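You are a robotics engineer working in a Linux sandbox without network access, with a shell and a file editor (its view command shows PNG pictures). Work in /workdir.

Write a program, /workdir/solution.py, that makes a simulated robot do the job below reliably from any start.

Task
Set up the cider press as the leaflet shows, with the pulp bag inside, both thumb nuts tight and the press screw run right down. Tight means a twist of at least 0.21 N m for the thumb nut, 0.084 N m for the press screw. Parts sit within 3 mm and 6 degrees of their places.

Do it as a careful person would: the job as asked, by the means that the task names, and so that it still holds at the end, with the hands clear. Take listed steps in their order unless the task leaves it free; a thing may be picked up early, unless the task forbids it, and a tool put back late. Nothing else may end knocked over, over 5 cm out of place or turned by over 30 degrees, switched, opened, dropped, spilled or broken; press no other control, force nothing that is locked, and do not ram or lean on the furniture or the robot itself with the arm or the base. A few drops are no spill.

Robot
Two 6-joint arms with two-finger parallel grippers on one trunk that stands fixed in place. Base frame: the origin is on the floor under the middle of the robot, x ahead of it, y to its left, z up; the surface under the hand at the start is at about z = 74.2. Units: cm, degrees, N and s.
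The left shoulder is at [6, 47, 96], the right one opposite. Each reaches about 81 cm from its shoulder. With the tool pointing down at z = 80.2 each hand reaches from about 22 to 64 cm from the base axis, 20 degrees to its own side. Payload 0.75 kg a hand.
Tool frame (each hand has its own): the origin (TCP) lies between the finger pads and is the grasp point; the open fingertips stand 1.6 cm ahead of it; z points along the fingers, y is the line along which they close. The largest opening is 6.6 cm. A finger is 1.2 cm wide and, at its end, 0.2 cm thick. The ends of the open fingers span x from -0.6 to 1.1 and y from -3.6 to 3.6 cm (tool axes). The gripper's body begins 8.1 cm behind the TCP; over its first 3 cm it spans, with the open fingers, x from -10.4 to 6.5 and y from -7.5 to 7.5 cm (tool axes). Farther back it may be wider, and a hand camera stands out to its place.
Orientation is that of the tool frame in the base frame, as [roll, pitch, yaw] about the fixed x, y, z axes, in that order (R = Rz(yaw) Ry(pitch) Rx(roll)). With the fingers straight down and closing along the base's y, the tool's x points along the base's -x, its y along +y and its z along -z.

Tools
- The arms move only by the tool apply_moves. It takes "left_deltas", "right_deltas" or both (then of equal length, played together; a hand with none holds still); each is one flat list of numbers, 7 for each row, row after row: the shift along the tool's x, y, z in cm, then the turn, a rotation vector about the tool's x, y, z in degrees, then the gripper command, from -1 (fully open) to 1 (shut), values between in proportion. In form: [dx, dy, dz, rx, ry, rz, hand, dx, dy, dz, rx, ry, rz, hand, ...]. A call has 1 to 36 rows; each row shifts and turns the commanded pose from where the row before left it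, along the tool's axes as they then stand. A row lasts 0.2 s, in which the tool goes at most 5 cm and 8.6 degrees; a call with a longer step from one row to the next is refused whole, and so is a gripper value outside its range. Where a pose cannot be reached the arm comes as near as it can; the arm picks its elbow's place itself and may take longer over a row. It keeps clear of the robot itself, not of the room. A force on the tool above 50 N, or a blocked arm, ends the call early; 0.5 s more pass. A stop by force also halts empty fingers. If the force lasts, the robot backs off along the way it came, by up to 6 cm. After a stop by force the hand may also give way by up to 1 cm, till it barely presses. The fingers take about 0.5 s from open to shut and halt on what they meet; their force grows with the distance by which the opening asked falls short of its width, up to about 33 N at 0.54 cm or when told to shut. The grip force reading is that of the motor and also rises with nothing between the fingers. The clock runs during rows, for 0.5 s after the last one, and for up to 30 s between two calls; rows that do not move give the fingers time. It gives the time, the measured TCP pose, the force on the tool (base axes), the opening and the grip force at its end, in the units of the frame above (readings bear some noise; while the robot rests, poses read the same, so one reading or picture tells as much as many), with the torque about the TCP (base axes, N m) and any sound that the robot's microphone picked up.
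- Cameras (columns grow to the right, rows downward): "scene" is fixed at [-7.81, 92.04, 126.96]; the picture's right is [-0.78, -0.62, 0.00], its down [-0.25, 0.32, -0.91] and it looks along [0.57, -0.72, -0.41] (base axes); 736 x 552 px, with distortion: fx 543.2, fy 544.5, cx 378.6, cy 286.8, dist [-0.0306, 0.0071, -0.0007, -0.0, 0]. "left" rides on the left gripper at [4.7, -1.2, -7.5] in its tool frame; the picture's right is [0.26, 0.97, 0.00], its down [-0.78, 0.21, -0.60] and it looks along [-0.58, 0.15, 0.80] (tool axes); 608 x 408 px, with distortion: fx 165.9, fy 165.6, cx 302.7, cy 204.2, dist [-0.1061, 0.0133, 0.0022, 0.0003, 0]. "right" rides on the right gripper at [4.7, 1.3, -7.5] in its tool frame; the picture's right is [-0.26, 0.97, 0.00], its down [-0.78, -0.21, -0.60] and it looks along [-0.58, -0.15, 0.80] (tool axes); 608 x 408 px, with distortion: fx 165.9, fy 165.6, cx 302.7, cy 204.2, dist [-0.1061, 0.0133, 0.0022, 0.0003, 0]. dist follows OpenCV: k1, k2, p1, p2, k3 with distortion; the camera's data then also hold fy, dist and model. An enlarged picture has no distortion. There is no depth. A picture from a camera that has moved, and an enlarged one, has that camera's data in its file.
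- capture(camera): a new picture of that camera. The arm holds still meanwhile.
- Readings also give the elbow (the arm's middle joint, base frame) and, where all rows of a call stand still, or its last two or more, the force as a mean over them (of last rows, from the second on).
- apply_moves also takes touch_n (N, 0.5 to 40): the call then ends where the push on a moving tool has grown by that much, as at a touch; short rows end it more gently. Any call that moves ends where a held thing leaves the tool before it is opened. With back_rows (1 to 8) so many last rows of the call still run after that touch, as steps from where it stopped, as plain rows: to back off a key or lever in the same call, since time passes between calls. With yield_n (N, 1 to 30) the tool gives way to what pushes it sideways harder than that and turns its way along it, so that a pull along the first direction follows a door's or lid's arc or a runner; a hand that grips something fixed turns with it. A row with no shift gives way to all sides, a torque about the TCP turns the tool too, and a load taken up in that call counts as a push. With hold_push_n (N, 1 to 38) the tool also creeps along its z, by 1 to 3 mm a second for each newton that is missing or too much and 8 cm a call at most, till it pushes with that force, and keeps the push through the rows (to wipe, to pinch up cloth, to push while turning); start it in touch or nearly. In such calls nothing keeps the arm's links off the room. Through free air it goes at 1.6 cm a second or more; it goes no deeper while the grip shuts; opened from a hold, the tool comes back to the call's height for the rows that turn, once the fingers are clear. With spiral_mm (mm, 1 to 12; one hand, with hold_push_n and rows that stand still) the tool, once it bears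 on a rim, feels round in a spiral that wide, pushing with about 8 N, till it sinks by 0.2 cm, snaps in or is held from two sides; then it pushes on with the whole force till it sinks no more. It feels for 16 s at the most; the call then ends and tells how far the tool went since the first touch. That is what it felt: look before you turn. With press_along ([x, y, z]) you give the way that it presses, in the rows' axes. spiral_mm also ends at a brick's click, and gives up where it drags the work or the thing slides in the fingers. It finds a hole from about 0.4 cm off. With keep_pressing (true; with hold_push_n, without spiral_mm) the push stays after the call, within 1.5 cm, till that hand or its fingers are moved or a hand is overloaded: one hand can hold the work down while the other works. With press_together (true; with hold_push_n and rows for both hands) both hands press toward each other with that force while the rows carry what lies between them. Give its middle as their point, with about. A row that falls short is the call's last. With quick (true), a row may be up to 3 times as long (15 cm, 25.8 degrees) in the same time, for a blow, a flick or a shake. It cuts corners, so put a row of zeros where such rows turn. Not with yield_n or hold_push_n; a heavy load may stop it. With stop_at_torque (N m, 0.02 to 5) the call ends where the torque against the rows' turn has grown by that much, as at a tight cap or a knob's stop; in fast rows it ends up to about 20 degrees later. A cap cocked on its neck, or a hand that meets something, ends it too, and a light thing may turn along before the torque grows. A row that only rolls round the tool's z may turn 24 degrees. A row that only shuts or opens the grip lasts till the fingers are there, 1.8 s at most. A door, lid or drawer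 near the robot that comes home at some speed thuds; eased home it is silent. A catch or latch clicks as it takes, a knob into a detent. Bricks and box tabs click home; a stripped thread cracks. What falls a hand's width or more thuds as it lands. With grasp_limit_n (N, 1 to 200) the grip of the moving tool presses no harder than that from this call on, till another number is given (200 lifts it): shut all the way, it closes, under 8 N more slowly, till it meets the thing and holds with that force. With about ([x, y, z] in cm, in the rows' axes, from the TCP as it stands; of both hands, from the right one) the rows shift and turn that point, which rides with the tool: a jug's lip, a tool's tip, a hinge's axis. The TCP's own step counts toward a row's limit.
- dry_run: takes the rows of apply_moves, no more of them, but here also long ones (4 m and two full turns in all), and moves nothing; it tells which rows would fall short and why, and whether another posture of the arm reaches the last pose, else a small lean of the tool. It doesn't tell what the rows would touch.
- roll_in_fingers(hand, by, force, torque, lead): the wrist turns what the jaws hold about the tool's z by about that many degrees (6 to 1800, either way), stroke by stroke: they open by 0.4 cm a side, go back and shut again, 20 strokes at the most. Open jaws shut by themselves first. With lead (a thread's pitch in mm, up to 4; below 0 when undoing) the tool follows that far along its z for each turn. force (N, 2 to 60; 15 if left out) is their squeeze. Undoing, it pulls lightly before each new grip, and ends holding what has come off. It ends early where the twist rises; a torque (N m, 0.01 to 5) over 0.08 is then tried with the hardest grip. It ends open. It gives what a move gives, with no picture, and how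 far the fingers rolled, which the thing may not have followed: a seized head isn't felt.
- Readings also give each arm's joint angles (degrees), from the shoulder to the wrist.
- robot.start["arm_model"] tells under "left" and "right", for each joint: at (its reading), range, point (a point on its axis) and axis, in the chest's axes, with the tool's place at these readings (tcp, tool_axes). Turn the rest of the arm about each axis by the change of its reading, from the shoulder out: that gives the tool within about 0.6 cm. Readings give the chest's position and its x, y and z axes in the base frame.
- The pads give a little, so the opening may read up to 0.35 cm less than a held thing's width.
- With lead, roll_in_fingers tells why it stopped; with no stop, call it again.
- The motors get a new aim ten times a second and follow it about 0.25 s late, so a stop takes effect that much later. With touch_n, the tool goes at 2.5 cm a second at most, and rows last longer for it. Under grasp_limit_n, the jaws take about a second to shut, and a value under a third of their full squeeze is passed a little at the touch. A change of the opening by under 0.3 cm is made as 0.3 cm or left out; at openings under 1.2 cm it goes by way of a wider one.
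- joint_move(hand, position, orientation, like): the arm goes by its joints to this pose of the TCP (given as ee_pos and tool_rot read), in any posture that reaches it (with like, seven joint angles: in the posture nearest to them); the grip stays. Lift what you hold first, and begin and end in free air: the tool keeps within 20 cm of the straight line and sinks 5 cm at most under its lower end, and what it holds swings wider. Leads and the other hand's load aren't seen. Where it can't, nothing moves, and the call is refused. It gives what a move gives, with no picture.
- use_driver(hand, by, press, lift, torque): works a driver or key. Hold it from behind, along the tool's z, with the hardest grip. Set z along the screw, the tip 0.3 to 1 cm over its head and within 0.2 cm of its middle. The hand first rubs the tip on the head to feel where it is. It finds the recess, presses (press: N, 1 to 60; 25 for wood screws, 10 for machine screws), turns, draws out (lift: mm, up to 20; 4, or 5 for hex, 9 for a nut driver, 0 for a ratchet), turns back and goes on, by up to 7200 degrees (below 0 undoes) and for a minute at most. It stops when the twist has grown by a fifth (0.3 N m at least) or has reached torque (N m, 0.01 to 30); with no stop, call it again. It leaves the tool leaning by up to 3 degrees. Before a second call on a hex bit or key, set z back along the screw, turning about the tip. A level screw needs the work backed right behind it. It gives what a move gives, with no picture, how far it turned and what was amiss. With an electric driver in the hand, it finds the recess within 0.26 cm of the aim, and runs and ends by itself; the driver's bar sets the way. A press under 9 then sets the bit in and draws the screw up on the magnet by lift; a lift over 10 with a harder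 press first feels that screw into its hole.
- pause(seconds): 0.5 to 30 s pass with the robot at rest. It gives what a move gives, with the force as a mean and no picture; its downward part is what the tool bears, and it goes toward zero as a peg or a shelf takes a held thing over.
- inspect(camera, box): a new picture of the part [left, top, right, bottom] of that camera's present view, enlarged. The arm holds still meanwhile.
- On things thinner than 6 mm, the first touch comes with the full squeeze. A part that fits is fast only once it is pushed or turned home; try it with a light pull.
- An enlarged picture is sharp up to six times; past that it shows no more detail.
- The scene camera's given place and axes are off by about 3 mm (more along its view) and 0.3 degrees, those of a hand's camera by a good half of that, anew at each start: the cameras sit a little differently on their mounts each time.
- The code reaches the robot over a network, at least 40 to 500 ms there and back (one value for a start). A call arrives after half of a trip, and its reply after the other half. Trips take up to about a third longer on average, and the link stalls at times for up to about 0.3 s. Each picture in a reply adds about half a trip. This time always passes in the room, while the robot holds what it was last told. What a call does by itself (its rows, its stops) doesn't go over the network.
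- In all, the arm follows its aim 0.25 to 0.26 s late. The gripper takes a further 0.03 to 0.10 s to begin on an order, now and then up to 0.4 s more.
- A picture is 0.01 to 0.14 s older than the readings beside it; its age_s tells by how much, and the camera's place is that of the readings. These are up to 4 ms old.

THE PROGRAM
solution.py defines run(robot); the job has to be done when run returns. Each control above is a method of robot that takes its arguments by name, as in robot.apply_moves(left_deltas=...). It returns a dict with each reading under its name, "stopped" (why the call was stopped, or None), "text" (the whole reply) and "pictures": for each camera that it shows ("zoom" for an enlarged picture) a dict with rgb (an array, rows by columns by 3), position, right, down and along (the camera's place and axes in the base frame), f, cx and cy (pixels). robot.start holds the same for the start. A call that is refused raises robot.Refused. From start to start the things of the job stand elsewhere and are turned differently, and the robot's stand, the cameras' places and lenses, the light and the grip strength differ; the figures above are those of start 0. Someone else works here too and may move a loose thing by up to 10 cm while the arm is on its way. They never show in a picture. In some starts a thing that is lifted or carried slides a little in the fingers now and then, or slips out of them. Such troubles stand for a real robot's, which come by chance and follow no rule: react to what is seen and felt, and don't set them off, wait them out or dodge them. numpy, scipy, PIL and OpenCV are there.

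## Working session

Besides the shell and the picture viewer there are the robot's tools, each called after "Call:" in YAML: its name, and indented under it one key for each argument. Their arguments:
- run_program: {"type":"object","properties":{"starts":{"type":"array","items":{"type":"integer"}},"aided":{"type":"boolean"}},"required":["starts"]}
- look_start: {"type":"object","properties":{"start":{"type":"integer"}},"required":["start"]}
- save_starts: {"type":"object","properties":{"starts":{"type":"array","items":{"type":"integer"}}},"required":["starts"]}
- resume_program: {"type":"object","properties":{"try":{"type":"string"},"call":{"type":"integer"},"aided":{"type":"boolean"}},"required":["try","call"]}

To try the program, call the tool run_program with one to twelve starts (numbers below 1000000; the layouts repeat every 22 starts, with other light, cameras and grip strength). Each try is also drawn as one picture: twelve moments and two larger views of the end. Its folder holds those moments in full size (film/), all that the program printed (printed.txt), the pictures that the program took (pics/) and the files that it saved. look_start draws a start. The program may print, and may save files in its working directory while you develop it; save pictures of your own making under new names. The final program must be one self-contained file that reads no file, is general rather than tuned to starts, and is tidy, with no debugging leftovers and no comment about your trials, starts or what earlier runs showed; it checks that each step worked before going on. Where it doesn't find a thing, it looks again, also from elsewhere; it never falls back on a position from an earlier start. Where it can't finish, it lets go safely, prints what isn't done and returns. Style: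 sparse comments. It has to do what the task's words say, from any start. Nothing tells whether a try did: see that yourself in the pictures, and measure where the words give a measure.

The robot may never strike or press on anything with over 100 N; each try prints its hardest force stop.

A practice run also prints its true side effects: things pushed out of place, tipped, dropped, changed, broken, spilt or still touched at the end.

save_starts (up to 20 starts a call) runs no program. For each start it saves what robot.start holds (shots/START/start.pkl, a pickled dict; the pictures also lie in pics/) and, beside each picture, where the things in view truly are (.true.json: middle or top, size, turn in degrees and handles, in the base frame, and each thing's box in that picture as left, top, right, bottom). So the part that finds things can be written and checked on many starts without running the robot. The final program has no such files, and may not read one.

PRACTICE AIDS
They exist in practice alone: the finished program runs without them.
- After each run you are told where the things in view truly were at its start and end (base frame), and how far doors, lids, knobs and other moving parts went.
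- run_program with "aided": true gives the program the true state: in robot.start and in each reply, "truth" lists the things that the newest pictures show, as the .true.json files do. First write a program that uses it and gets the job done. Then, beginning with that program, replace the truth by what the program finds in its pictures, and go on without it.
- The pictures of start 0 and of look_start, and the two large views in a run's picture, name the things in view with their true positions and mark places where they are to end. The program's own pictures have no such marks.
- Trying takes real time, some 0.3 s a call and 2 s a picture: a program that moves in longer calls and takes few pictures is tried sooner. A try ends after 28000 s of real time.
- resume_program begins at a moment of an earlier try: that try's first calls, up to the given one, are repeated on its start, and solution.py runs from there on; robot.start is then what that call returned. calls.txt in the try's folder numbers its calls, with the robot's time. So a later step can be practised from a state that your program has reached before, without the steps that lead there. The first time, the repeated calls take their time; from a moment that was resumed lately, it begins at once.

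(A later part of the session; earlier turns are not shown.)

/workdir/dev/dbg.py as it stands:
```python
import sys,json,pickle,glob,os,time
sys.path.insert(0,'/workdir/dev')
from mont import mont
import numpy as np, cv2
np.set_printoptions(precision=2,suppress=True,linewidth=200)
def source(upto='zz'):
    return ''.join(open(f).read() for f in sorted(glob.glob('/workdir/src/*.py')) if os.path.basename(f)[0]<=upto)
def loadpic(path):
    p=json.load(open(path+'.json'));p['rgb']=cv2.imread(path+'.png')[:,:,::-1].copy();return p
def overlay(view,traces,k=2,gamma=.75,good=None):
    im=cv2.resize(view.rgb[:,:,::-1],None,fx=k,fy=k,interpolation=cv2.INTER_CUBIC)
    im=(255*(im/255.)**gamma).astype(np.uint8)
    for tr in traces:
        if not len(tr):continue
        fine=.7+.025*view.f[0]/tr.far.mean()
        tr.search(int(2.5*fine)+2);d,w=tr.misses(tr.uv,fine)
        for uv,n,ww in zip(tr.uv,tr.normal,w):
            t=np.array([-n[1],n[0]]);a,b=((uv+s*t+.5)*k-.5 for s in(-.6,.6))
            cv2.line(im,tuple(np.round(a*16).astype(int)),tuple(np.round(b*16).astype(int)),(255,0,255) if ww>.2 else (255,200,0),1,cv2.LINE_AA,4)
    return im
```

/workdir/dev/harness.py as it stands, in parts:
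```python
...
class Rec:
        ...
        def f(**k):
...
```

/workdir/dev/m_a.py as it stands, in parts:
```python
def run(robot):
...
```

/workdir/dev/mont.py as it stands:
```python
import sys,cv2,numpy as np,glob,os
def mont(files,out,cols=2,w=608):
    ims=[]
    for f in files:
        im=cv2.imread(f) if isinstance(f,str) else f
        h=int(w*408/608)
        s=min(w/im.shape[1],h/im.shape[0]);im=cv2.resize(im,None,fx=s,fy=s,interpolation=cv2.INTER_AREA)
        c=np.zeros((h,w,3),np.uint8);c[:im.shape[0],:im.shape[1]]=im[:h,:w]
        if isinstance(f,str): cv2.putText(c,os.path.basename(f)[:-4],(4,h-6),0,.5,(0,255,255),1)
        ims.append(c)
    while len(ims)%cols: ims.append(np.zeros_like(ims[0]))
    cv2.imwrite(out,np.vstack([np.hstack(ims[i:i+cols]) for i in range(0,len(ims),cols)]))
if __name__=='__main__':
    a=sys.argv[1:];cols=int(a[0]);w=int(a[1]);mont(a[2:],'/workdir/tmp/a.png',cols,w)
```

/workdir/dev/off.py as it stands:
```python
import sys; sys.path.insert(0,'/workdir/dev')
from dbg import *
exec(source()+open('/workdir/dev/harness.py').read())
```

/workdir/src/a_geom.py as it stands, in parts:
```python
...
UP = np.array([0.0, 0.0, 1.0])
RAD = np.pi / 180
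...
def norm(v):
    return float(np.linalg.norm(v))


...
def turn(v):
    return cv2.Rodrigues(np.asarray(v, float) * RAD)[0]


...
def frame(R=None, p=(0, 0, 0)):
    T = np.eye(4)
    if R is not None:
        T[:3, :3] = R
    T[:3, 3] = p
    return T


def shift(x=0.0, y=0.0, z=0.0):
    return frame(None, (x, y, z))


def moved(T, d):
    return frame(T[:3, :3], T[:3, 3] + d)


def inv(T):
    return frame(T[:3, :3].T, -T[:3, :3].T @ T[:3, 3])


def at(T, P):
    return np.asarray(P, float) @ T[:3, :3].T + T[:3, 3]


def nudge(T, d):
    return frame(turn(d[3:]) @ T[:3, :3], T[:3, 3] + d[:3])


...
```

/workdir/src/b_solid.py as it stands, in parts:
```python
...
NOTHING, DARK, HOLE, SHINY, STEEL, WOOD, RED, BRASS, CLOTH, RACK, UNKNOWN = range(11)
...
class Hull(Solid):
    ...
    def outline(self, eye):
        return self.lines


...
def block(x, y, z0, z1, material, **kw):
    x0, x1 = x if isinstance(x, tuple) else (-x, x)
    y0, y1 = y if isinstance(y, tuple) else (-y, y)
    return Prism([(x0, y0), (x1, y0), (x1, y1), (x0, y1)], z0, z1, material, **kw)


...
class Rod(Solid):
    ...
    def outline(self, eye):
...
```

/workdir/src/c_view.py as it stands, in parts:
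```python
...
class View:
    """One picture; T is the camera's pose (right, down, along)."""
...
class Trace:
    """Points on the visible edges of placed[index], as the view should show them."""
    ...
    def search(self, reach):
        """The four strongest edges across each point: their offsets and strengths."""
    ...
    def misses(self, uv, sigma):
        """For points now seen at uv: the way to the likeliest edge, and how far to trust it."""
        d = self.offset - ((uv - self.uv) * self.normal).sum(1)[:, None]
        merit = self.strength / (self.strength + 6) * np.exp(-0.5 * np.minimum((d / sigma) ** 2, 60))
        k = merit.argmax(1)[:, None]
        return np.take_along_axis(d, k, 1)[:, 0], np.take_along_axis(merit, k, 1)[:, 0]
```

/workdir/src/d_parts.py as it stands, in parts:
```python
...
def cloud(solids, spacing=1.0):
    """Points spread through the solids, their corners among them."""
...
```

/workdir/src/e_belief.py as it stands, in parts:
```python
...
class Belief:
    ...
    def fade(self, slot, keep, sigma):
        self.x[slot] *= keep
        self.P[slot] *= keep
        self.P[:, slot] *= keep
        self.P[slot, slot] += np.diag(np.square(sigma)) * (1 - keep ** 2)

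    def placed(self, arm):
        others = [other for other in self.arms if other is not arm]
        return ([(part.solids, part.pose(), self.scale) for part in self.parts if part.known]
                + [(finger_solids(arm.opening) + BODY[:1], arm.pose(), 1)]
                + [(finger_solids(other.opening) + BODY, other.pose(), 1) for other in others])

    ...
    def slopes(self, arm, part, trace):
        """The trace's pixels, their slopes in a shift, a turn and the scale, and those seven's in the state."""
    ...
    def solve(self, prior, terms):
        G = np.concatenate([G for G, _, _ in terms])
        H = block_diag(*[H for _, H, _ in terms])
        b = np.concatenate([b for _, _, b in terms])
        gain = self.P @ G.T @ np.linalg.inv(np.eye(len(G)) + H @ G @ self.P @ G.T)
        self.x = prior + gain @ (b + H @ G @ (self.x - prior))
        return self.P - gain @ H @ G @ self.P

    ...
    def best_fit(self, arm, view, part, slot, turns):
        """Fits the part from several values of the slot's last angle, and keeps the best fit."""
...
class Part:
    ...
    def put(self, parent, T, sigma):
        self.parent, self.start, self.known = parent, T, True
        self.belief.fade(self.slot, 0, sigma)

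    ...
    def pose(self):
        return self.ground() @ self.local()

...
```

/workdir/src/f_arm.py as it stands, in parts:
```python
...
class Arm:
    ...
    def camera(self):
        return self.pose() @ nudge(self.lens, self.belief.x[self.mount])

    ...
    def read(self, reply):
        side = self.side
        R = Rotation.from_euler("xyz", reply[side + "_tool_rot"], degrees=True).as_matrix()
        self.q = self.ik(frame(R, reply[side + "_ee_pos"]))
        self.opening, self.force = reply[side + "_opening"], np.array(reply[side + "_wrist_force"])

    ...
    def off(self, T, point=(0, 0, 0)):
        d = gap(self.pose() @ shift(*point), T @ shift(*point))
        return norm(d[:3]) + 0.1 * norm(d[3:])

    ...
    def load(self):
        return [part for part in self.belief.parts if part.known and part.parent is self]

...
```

Call:
run_program:
  starts: [0,3,4,6]
  aided: true

```text
start 0: the program ran to its end; ended at 117 s after 66 calls; force stops 0; side effects: none; picture: runs/011_start0/film.png
truly, at the start (base frame, cm): press base middle [60.3, 6.2, 83.4], turned -91.0 degrees; oak stave middle [37.2, -3.8, 80.8], turned -89.0 degrees; oak stave middle [37.3, -9.1, 80.8], turned -89.0 degrees; oak stave middle [37.4, -14.3, 80.8], turned -89.0 degrees; oak stave middle [37.5, -19.6, 80.8], turned -89.0 degrees; oak stave middle [37.7, -24.9, 80.8], turned -89.0 degrees; oak stave middle [44.7, -3.6, 80.8], turned -89.0 degrees; oak stave middle [44.8, -8.9, 80.8], turned -89.0 degrees; oak stave middle [44.9, -14.2, 80.8], turned -89.0 degrees; oak stave middle [45.1, -19.4, 80.8], turned -89.0 degrees; oak stave middle [45.2, -24.7, 80.8], turned -89.0 degrees; top hoop middle [60.3, 52.0, 75.1], turned 32.0 degrees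; pulp bag middle [66.6, 29.7, 80.0], turned -49.0 degrees; pressing plate middle [50.4, 32.7, 75.6], turned 7.0 degrees; crossbeam middle [41.3, 33.7, 75.1], turned -88.0 degrees; thumb nut middle [42.4, 10.6, 74.9], turned 137.0 degrees
truly, at the end (base frame, cm): press base middle [60.3, 6.2, 83.4], turned -91.0 degrees; oak stave middle [37.2, -3.8, 80.8], turned -89.0 degrees; oak stave middle [37.3, -9.1, 80.8], turned -89.0 degrees; oak stave middle [37.4, -14.3, 80.8], turned -89.0 degrees; oak stave middle [37.5, -19.6, 80.8], turned -89.0 degrees; oak stave middle [37.7, -24.9, 80.8], turned -89.0 degrees; oak stave middle [44.7, -3.6, 80.8], turned -89.0 degrees; oak stave middle [44.8, -8.9, 80.8], turned -89.0 degrees; oak stave middle [44.9, -14.2, 80.8], turned -89.0 degrees; oak stave middle [45.1, -19.4, 80.8], turned -89.0 degrees; oak stave middle [45.2, -24.7, 80.8], turned -89.0 degrees; top hoop middle [60.3, 52.0, 75.1], turned 32.0 degrees; pulp bag middle [66.6, 29.7, 80.0], turned -49.0 degrees; pressing plate middle [50.4, 32.7, 75.6], turned 7.0 degrees; crossbeam middle [41.3, 33.7, 75.1], turned -88.0 degrees; thumb nut middle [42.4, 10.6, 74.9], turned 137.0 degrees
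TROUBLE the bag is not to be found

start 3: the program ran to its end; ended at 162 s after 97 calls; force stops 0; side effects: none; picture: runs/011_start3/film.png
truly, at the start (base frame, cm): press base middle [54.2, -3.7, 84.6], turned -90.0 degrees; oak stave middle [30.3, -25.0, 81.9], turned -91.0 degrees; oak stave middle [30.2, -30.6, 81.9], turned -91.0 degrees; oak stave middle [30.0, -36.1, 81.9], turned -91.0 degrees; oak stave middle [29.9, -41.7, 81.9], turned -91.0 degrees; oak stave middle [29.7, -47.3, 81.9], turned -91.0 degrees; oak stave middle [38.3, -25.2, 81.9], turned -91.0 degrees; oak stave middle [38.1, -30.8, 81.9], turned -91.0 degrees; oak stave middle [38.0, -36.3, 81.9], turned -91.0 degrees; oak stave middle [37.9, -41.9, 81.9], turned -91.0 degrees; oak stave middle [37.7, -47.5, 81.9], turned -91.0 degrees; top hoop middle [50.4, 35.6, 75.9], turned 144.0 degrees; pulp bag middle [58.9, 18.1, 81.0], turned -170.0 degrees; pressing plate middle [44.5, 19.7, 76.3], turned 173.0 degrees; crossbeam middle [33.9, 24.2, 75.9], turned -86.0 degrees; thumb nut middle [36.7, 4.1, 75.6], turned -29.0 degrees
truly, at the end (base frame, cm): press base middle [54.2, -3.7, 84.6], turned -90.0 degrees; oak stave middle [30.3, -25.0, 81.9], turned -91.0 degrees; oak stave middle [30.2, -30.6, 81.9], turned -91.0 degrees; oak stave middle [30.0, -36.1, 81.9], turned -91.0 degrees; oak stave middle [29.9, -41.7, 81.9], turned -91.0 degrees; oak stave middle [29.7, -47.3, 81.9], turned -91.0 degrees; oak stave middle [38.3, -25.2, 81.9], turned -91.0 degrees; oak stave middle [38.1, -30.8, 81.9], turned -91.0 degrees; oak stave middle [38.0, -36.3, 81.9], turned -91.0 degrees; oak stave middle [37.9, -41.9, 81.9], turned -91.0 degrees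; oak stave middle [37.7, -47.5, 81.9], turned -91.0 degrees; top hoop middle [50.4, 35.6, 75.9], turned 144.0 degrees; pulp bag middle [58.9, 18.1, 81.0], turned -170.0 degrees; pressing plate middle [44.5, 19.7, 76.3], turned 173.0 degrees; crossbeam middle [33.9, 24.2, 75.9], turned -86.0 degrees; thumb nut middle [36.7, 4.1, 75.6], turned -29.0 degrees

start 4: the program ran to its end; ended at 160 s after 95 calls; force stops 0; side effects: none; picture: runs/011_start4/film.png
truly, at the start (base frame, cm): press base middle [46.7, -2.8, 84.7], turned -91.0 degrees; oak stave middle [26.7, -26.6, 82.0], turned -85.0 degrees; oak stave middle [27.2, -32.4, 82.0], turned -85.0 degrees; oak stave middle [27.7, -38.1, 82.0], turned -85.0 degrees; oak stave middle [28.2, -43.8, 82.0], turned -85.0 degrees; oak stave middle [28.7, -49.5, 82.0], turned -85.0 degrees; oak stave middle [34.9, -26.0, 82.0], turned -85.0 degrees; oak stave middle [35.4, -31.7, 82.0], turned -85.0 degrees; oak stave middle [35.8, -37.4, 82.0], turned -85.0 degrees; oak stave middle [36.3, -43.1, 82.0], turned -85.0 degrees; oak stave middle [36.8, -48.8, 82.0], turned -85.0 degrees; top hoop middle [46.6, 34.9, 75.8], turned 5.0 degrees; pulp bag middle [59.6, 17.7, 81.1], turned -82.0 degrees; pressing plate middle [45.3, 19.5, 76.3], turned -93.0 degrees; crossbeam middle [33.1, 30.6, 75.8], turned 85.0 degrees; thumb nut middle [31.0, 4.8, 75.5], turned -114.0 degrees
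truly, at the end (base frame, cm): press base middle [46.7, -2.8, 84.7], turned -91.0 degrees; oak stave middle [26.7, -26.6, 82.0], turned -85.0 degrees; oak stave middle [27.2, -32.4, 82.0], turned -85.0 degrees; oak stave middle [27.7, -38.1, 82.0], turned -85.0 degrees; oak stave middle [28.2, -43.8, 82.0], turned -85.0 degrees; oak stave middle [28.7, -49.5, 82.0], turned -85.0 degrees; oak stave middle [34.9, -26.0, 82.0], turned -85.0 degrees; oak stave middle [35.4, -31.7, 82.0], turned -85.0 degrees; oak stave middle [35.8, -37.4, 82.0], turned -85.0 degrees; oak stave middle [36.3, -43.1, 82.0], turned -85.0 degrees; oak stave middle [36.8, -48.8, 82.0], turned -85.0 degrees; top hoop middle [46.6, 34.9, 75.8], turned 5.0 degrees; pulp bag middle [59.6, 17.7, 81.1], turned -82.0 degrees; pressing plate middle [45.3, 19.5, 76.3], turned -93.0 degrees; crossbeam middle [33.1, 30.6, 75.8], turned 85.0 degrees; thumb nut middle [31.0, 4.8, 75.5], turned -114.0 degrees

start 6: the program ran to its end; ended at 141 s after 72 calls; force stops 0; side effects: none; picture: runs/011_start6/film.png
truly, at the start (base frame, cm): press base middle [51.4, 2.2, 82.7], turned -104.0 degrees; oak stave middle [35.1, -22.6, 80.1], turned -97.0 degrees; oak stave middle [34.4, -27.8, 80.1], turned -97.0 degrees; oak stave middle [33.7, -32.9, 80.1], turned -97.0 degrees; oak stave middle [33.0, -38.1, 80.1], turned -97.0 degrees; oak stave middle [32.4, -43.3, 80.1], turned -97.0 degrees; oak stave middle [42.5, -23.6, 80.1], turned -97.0 degrees; oak stave middle [41.8, -28.7, 80.1], turned -97.0 degrees; oak stave middle [41.1, -33.9, 80.1], turned -97.0 degrees; oak stave middle [40.4, -39.1, 80.1], turned -97.0 degrees; oak stave middle [39.8, -44.3, 80.1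], turned -97.0 degrees; top hoop middle [54.2, 41.3, 74.5], turned 59.0 degrees; pulp bag middle [56.0, 26.7, 79.3], turned -90.0 degrees; pressing plate middle [38.8, 37.8, 74.9], turned 94.0 degrees; crossbeam middle [28.5, 31.9, 74.5], turned -86.0 degrees; thumb nut middle [34.3, 13.6, 74.3], turned -140.0 degrees
truly, at the end (base frame, cm): press base middle [51.4, 2.2, 82.7], turned -104.0 degrees; oak stave middle [35.1, -22.6, 80.1], turned -97.0 degrees; oak stave middle [34.4, -27.8, 80.1], turned -97.0 degrees; oak stave middle [33.7, -32.9, 80.1], turned -97.0 degrees; oak stave middle [33.0, -38.1, 80.1], turned -97.0 degrees; oak stave middle [32.4, -43.3, 80.1], turned -97.0 degrees; oak stave middle [42.5, -23.6, 80.1], turned -97.0 degrees; oak stave middle [41.8, -28.7, 80.1], turned -97.0 degrees; oak stave middle [41.1, -33.9, 80.1], turned -97.0 degrees; oak stave middle [40.4, -39.1, 80.1], turned -97.0 degrees; oak stave middle [39.8, -44.3, 80.1], turned -97.0 degrees; top hoop middle [54.2, 41.3, 74.5], turned 59.0 degrees; pulp bag middle [56.0, 26.7, 79.3], turned -90.0 degrees; pressing plate middle [38.8, 37.8, 74.9], turned 94.0 degrees; crossbeam middle [28.5, 31.9, 74.5], turned -86.0 degrees; thumb nut middle [34.3, 13.6, 74.3], turned -140.0 degrees
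TROUBLE the rack is not to be found
```

```bash
cd /workdir; for s in 0 3 4 6; do echo == $s; grep -E "CAL|KIT|candidate|confirm|TROUBLE|!" runs/011_start$s/log.txt | awk '/candidate/{c=$5;next}{print substr($0,1,110), substr(c,1,4)}' | sed -E 's/(\.[0-9]{2})[0-9]+/\1/g' | grep -vE "confirm (beam|plate|nut)"; done
```

```text
== 0
#34 t65 CAL [-0.7   0.15  0.14  5.02  1.84  1.32] [ 1.3   0.33  0.14 -1.03 -2.93 -0.49] 74.11 0.96 
#57 t98 confirm hoop [59.34 52.85 74.2 ] 0.63 0.52 1.00
#59 t102 confirm bag [60.34 33.01 74.21] 0.08 0.19 1.03
#61 t106 confirm bag [45.34 62.34 74.21] 0.06 0.01 0.96
#63 t109 confirm bag [ 55.34 -14.33  74.21] 0.04 0.01 0.95
#66 t116 confirm bag [58.01 34.01 74.21] 0.03 0.12 0.95
#66 t116 TROUBLE the bag is not to be found 0.95
== 3
#34 t58 CAL [ 0.04  0.01  0.53 -1.13  0.64 -0.55] [ 0.6  -0.01  0.69 -2.6   0.9   1.67] 74.44 1.03 
#57 t90 confirm hoop [49.78 35.07 74.51] 0.82 0.88 1.61
#59 t93 confirm bag [57.81 17.38 74.53] 0.54 0.59 1.19
#68 t115 confirm rack [ 32.72 -36.57  74.57] 0.81 0.57 1.30
#70 t120 confirm screw [ 60.92 -29.63  75.85] 0.59 0.64 1.42
#72 t122 confirm holder [ 67.27 -26.7   74.57] 0.41 0.40 1.17
#74 t124 confirm holder [ 64.83 -22.05  74.57] 0.08 0.12 0.96
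#76 t126 confirm holder [ 66.37 -25.8   74.64] 0.34 0.36 0.94
#78 t129 confirm holder [ 67.83 -24.72  74.57] 0.23 0.33 0.77
#79 t133 KIT [ 0.17 -0.17 -0.14  0.02 -0.07  0.  ] [-0.17 -0.01  0.07 -0.12  0.07  0.  ] 74.56 1.0 0.77
#90 t151   ! apply_moves right hand out of reach, approached as far as the arm can: row 9 (row 9: the arm woul 0.77
== 4
#34 t58 CAL [-0.13 -0.08  0.2  -1.89 -2.38 -6.61] [-0.17  0.    0.44 -1.96  0.5   0.78] 74.40 1.05 
#57 t89 confirm hoop [47.01 34.19 74.45] 0.65 0.63 1.44
#59 t92 confirm bag [59.95 16.58 74.46] 0.56 0.53 1.16
#66 t111 confirm rack [ 30.88 -38.25  74.41] 0.77 0.72 1.36
#68 t116 confirm screw [ 45.86 -20.91  75.87] 0.57 0.56 1.37
#70 t119 confirm holder [ 50.97 -28.47  74.42] 0.27 0.37 1.43
#72 t121 confirm holder [ 49.63 -22.14  74.42] 0.10 0.05 0.75
#74 t123 confirm holder [ 49.97 -32.47  74.42] 0.09 0.30 0.74
#76 t125 confirm holder [ 48.3  -25.47  74.42] 0.11 0.17 0.67
#77 t128 KIT [ 0.04 -0.22  0.08  0.06  0.38  0.  ] [-0.16  0.02 -0.12 -0.26 -0.07  0.  ] 74.42 1.0 0.67
== 6
#34 t70 CAL [ 1.11  0.21  0.03 -2.69  1.88 -1.93] [-0.51  0.02 -0.01  2.64 -0.52  1.83] 73.46 0.96 
#57 t109 confirm hoop [53.59 41.38 73.57] 0.90 0.86 1.41
#59 t113 confirm bag [55.38 26.63 73.58] 0.47 0.52 1.06
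#66 t130 confirm rack [ 36.41 -33.26  73.56] 0.29 0.51 1.02
#68 t133 confirm rack [ 21.07 -44.93  73.56] 0.19 0.14 0.75
#70 t137 confirm rack [ 40.74 -32.93  73.56] 0.16 0.38 0.70
#72 t140 confirm rack [ 20.38 -24.51  73.56] 0.30 0.16 0.66
#72 t140 TROUBLE the rack is not to be found 0.66
```

```bash
cd /workdir; grep "approached" runs/011_start3/replies.txt | cut -c1-400; grep -E "^#90 " runs/011_start3/log.txt | cut -c1-220; python3 dev/mont.py 3 608 runs/011_start0/pics/0{56,58,61}_left.png runs/011_start6/ob/0066*.jpg runs/011_start4/ob/0070*.jpg runs/011_start3/ob/0072*.jpg
```

```text
right hand out of reach, approached as far as the arm can: row 9 (row 9: the arm would meet the robot's body; short by 0.6 cm and 1.0 degrees)
#90 t151   ! apply_moves right hand out of reach, approached as far as the arm can: row 9 (row 9: the arm would meet the robot's body; short by 0.6 cm and 1.0 degrees)
#90 t151 mv r 17 [ 13.95 -51.48  97.67] err [-3.16 -7.45  3.83] dq [-115.67  -57.09   51.87  -19.27   43.15 -102.5 ] qerr [ 53.51  24.76 -23.52   9.47 -19.42  47.83] F [ 1. -2.  1.] [ WARN:0@0.010] global loadsave.cpp:275 findDecoder imread_('runs/011_start0/pics/056_left.png'): can't open/read file: check file path/integrity
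Traceback (most recent call last):
  File "/workdir/dev/mont.py", line 14, in <module>
    a=sys.argv[1:];cols=int(a[0]);w=int(a[1]);mont(a[2:],'/workdir/tmp/a.png',cols,w)
                                              ~~~~^^^^^^^^^^^^^^^^^^^^^^^^^^^^^^^^^^^
  File "/workdir/dev/mont.py", line 7, in mont
    s=min(w/im.shape[1],h/im.shape[0]);im=cv2.resize(im,None,fx=s,fy=s,interpolation=cv2.INTER_AREA)
            ^^^^^^^^
AttributeError: 'NoneType' object has no attribute 'shape'
```

View /workdir/tmp/a.png

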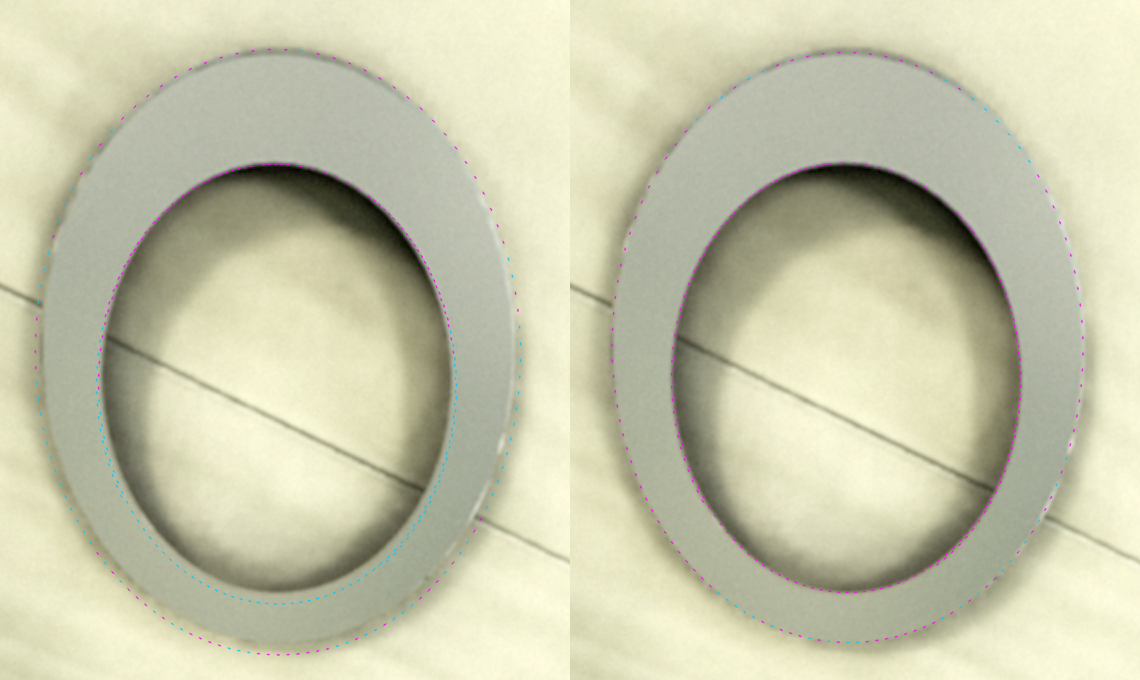

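```bash
cd /workdir; python3 dev/mont.py 3 608 $(ls runs/011_start0/pics/*_left.png | tail -4 | head -3) runs/011_start6/ob/0066*.jpg runs/011_start4/ob/0070*.jpg runs/011_start3/ob/0072*.jpg; grep -A22 "^#90 " runs/011_start3/replies.txt | grep -vE "^(left|chest|truth)" | cut -c1-200
```

```text
#90 apply_moves real 148 cpu 22 rss 250 {'right_deltas': 17}
time: 150.7
right_ee_pos: [14.91, -52.33, 98.02]
right_tool_rot: [158.7, 38.0, -163.5]
right_wrist_force: [1.0, -1.9, 0.7]
right_moment: [-0.06, 0.0, 0.0]
right_opening: 6.6
right_grasp_force: 0.1
right_joint angles: [-90.0, -34.7, 0.0, 147.0, 27.0, 101.3, -116.8]
right_elbow: [5.99, -34.79, 123.99]
right hand out of reach, approached as far as the arm can: row 9 (row 9: the arm would meet the robot's body; short by 0.6 cm and 1.0 degrees)
right joints allow a turn about the tool's z of: [290.0, -50.0]
#91 inspect real 149 cpu 22 rss 250 {'camera': 'right', 'box': [212, 94, 360, 193]}
```

View /workdir/tmp/a.png

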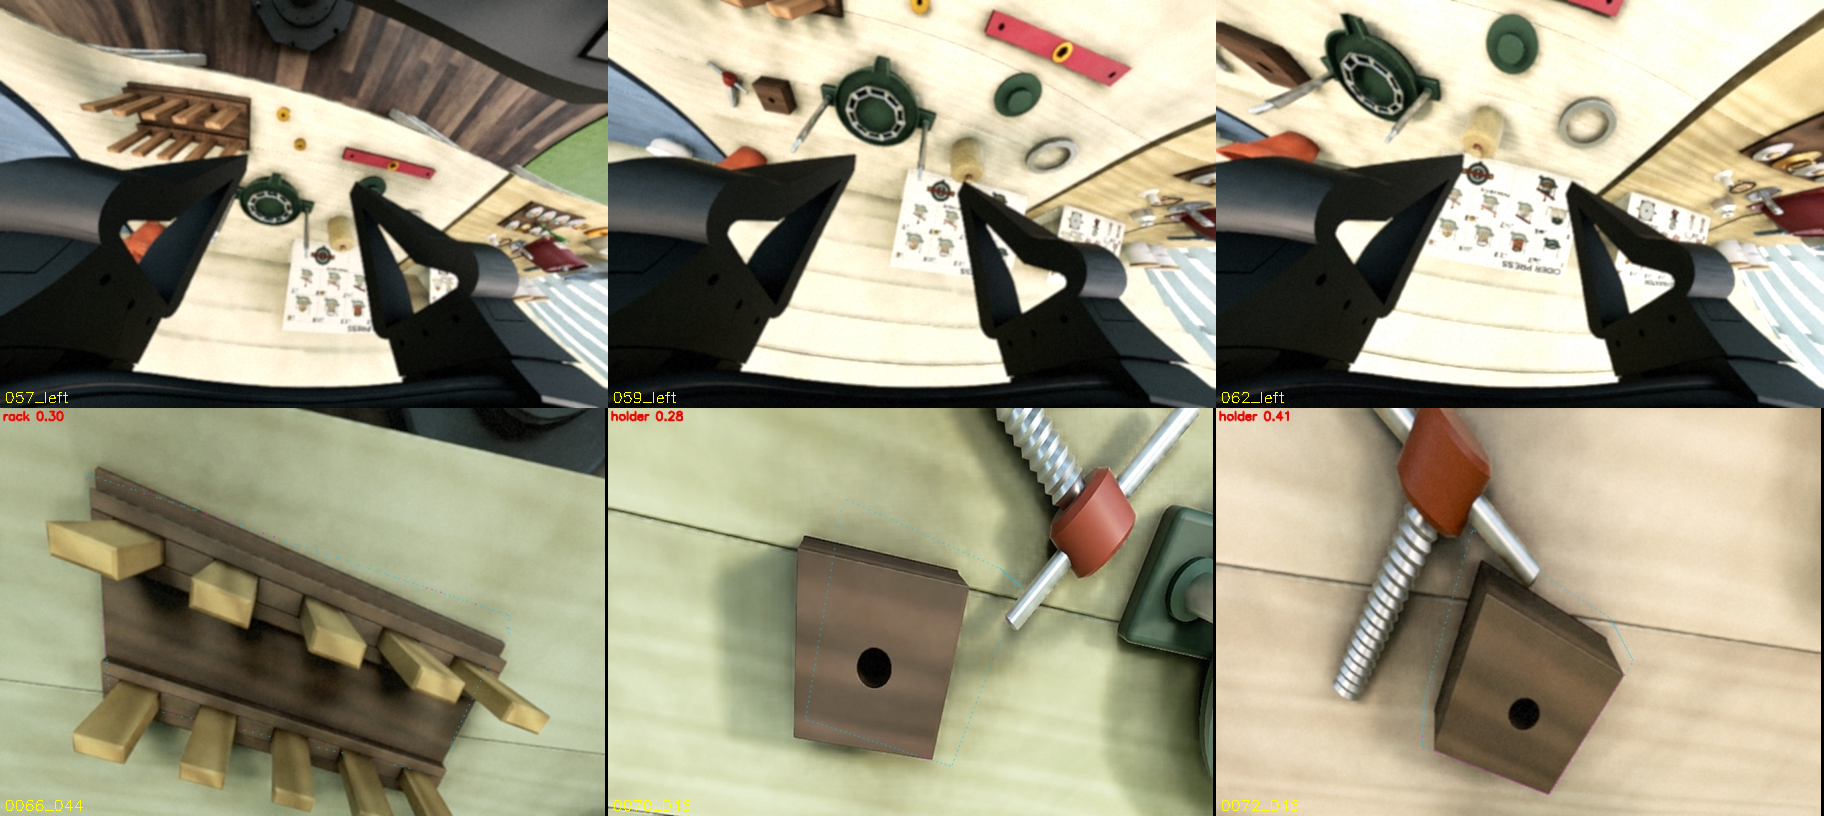

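```bash
cd /workdir; cat > dev/dims.py <<'E'
exec(open('/workdir/dev/off.py').read())
from scipy.spatial import cKDTree
def allpts(solids,local_eye,f,spacing,counts=None):
    out=[];cs=[];k=0
    for solid in [s for top in solids for s in (top,*top.holes) if s.traced]:
        for line in solid.outline(at(solid.back,local_eye)):
            line=at(solid.T,line);run=np.r_[0,np.cumsum(np.linalg.norm(np.diff(line,axis=0),axis=1))]
            depth=max(np.linalg.norm(line-local_eye,axis=1).mean(),4)
            n=int(np.clip(run[-1]*f/depth/spacing,1,40 if len(line)==2 else 120)) if counts is None else counts[k]
            k+=1;cs.append(n);s=(np.arange(n)+.5)/n*run[-1]
            out.append(np.stack([np.interp(s,run,line[:,j]) for j in range(3)],1))
    return np.concatenate(out),cs
def joint(model,D,free,scenes,pose_sig,sigs=(8,6,4,3,2.5,2,1.5,1.5),cam=(.08,.12)):
    """scenes: dict(T,s,views=[(view,occ)])"""
    D=dict(D);nv=sum(len(e['views']) for e in scenes);N=len(free)+6*len(scenes)+6*nv;x=np.zeros(N)
    pri=np.r_[[1.]*len(free),np.tile(pose_sig,len(scenes)),np.tile([cam[0]]*3+[cam[1]]*3,nv)]
    for sig in sigs:
        S=model(D);Sp=[model({**D,k:D[k]+.01}) for k in free];H=np.diag(1/pri**2);b=-x/pri**2;iv=len(free)+6*len(scenes);good=[]
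        for i,e in enumerate(scenes):
            T,s=e['T'],e['s']
            for v,occ in e['views']:
                tr=Trace(v,[(S,T,s)]+occ,0);iv+=6
                if len(tr)<10:continue
                sg=sig*max(v.f[0]/tr.far.mean()/22,.6);tr.search(int(3*sg)+1)
                le=at(inv(T),v.T[:3,3])/s;A,cs=allpts(S,le,v.f[0],4.0);idx=cKDTree(A).query(tr.p)[1]
                P=at(T,tr.p*s);uv,Jp=v.slopes(P);d,w=tr.misses(uv,sg);g=np.einsum('ni,nij->nj',tr.normal,Jp)
                J=np.zeros((len(P),N));J[:,iv-6:iv]=-np.c_[g,np.cross(P-v.T[:3,3],g)*RAD]
                J[:,len(free)+6*i:len(free)+6*i+6]=np.c_[g,np.cross(P-T[:3,3],g)*RAD]
                for k,Q in enumerate(Sp):J[:,k]=(((allpts(Q,le,v.f[0],4.,cs)[0]-A)[idx]*s/.01)@T[:3,:3].T*g).sum(1)
                good.append((w>.2).mean());w=w/4;H+=J.T@(J*w[:,None]);b+=J.T@(w*d)
        dx=np.linalg.solve(H,b);x+=dx;iv=len(free)+6*len(scenes)
        for k,u in zip(free,dx):D[k]+=u
        for i,e in enumerate(scenes):
            e['T']=nudge(e['T'],dx[len(free)+6*i:len(free)+6*i+6])
            for v,occ in e['views']:v.T=nudge(v.T,dx[iv:iv+6]);iv+=6
    print('good',np.round(good,2),{k:round(float(D[k]),3) for k in free});return D
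def scenes_of(name,runs,also=()):
    out=[]
    for r in runs:
        J,data=load(f'runs/{r}/views.pkl');part=getattr(J,name);part.known=False;views=[]
        for nm,side,pic,q in data:
            if nm==name or nm in also:
                a=getattr(J,side);q0=a.q;a.q=q;J.belief.fade(a.flex,0,a.FLEX);v=View(pic);v.T=a.camera();views.append((v,J.belief.placed(a)[:-1]));a.q=q0
        part.known=True;out.append(dict(T=part.pose(),s=J.scale,views=views,J=J))
    return out
def show(model,D,scenes,cols=4,w=460):
    mont([dbg.overlay(v,[Trace(v,[(model(D),e['T'],e['s'])]+occ,0)],1.5) for e in scenes for v,occ in e['views']],'tmp/a.png',cols,w)
E
cat > tmp/d1.py <<'E'
exec(open('/workdir/dev/dims.py').read())
def screw(D):
    g=type('g',(),D)
    return [Rod(g.r,-g.L,-g.h0,STEEL),Rod(g.R,-g.h0,g.h1,RED,creases=True),Rod(g.rb,-g.B,g.B,STEEL,T=frame(turn([0,90,0])))]
D=dict(r=.62,L=10.,h0=1.25,h1=1.25,R=1.2,rb=.42,B=4.2)
sc=scenes_of('screw',['011_start3','011_start4'])
D=joint(screw,D,list(D),sc,[1,1,.5,10,10,10],(12,10,8,6,4,3,2.5,2,1.5,1.5))
for e in sc:print(e['T'][:3,3]-[0,0,e['J'].table],e['T'][2,:3],e['s'])
show(screw,D,sc,3,608)
E
python3 tmp/d1.py
```

```text
good [0.74 0.58 0.71 0.68 0.62] {'r': 0.458, 'L': 9.615, 'h0': 1.094, 'h1': 1.094, 'R': 1.308, 'rb': 0.365, 'B': 4.315}
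[ 60.85 -29.9    1.99] [-0.1   0.99  0.12] 1.031724526920936
[ 45.84 -20.75   1.52] [-0.06  1.    0.06] 1.058540035248012
```

View /workdir/tmp/a.png

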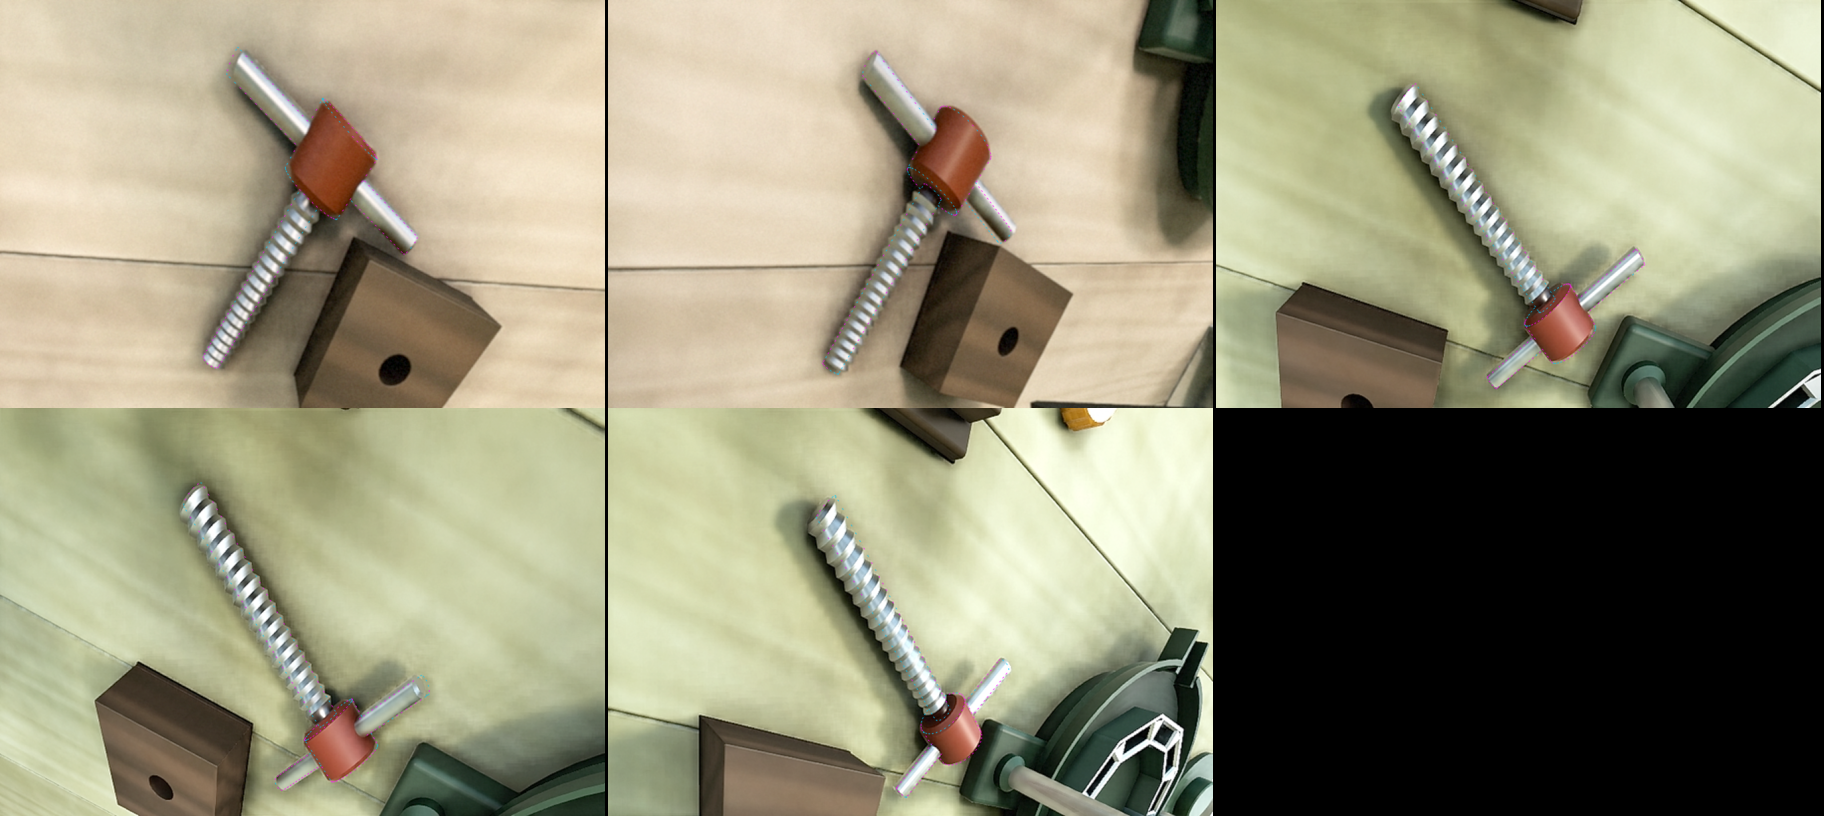

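```bash
cd /workdir; cat > tmp/d2.py <<'E'
exec(open('/workdir/dev/dims.py').read())
def holder(D):
    g=type('g',(),D)
    return [block(g.a,g.a,0,g.h,RACK,holes=[Rod(g.r,g.h-.1,g.h+.001,HOLE)])]
D=dict(a=3.0,h=4.5,r=.62)
sc=scenes_of('holder',['011_start3','011_start4'],['screw'])
for e,r,ns in zip(sc,('011_start3','011_start4'),(('0072',),('0070',))):
    J=e['J']
    for n in ns:
        B,arm,view,parts,_,_=load(glob.glob(f'runs/{r}/ob/{n}*.pkl')[0]);a=getattr(J,arm.side);a.q=arm.q;view.T=a.camera();e['views'].append((view,[]))
        T=parts[0].pose()
    best=(0,None);J.holder.solids=holder(D);J.holder.points=cloud(J.holder.solids);J.holder.put(None,moved(T,-J.table*UP),[1.5,1.5,.3,.1,.1,5])
    print(J.belief.best_fit(a,view,J.holder,J.holder.slot,range(-20,21,5)));e['T']=J.holder.pose()
D=joint(holder,D,list(D),sc,[1,1,.03,.1,.1,10],(12,10,8,6,4,3,2.5,2,1.5,1.5))
ims=[dbg.overlay(v,[Trace(v,[(holder(D),e['T'],e['s'])]+occ,0)],1.5) for e in sc for v,occ in e['views'][-2:]]
def rack(D):
    g=type('g',(),D)
    return [block(g.a,g.b,0,g.h,RACK)]+[block(g.a,g.w,g.h,g.H,RACK,T=shift(y=y)) for y in(-3.84,3.84)]+[block(1.26,.48,g.z,g.z+11.55,WOOD,creases=True,T=shift(g.p*(k//2-2),g.q*(-1)**k)) for k in range(10)]
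D=dict(a=13.5,b=5.5,h=1.,w=1.1,H=2.9,z=1.,p=5.4,q=3.84)
sc=scenes_of('rack',['011_start3','011_start4'])
for e in sc:e['views']=[(v,occ[-1:]) for v,occ in e['views']]
sc[0]['views'].pop(2)
D=joint(rack,D,list(D),sc,[1,1,.03,.1,.1,10],(6,4,3,2.5,2,1.5,1.5))
ims+=[dbg.overlay(v,[Trace(v,[(rack(D),e['T'],e['s'])]+occ,0)],1.5) for e in sc[1:] for v,occ in e['views']]
ims+=[v.rgb[:,:,::-1] for e in scenes_of('bag',['011_start3','011_start4']) for v,occ in e['views']][-2:]
mont(ims[-9:],'tmp/a.png',3,608)
E
python3 tmp/d2.py | grep -v '^#'
```

```text
0.84375
0.7277777777777777
good [1.   0.41 1.   0.94 0.99 0.91 0.95] {'a': 3.216, 'h': 3.734, 'r': 0.714}
good [0.56 0.75 0.48 0.66 0.84 0.74] {'a': 13.489, 'b': 5.898, 'h': 1.023, 'w': 1.221, 'H': 2.599, 'z': 1.04, 'p': 5.402, 'q': 3.934}
```

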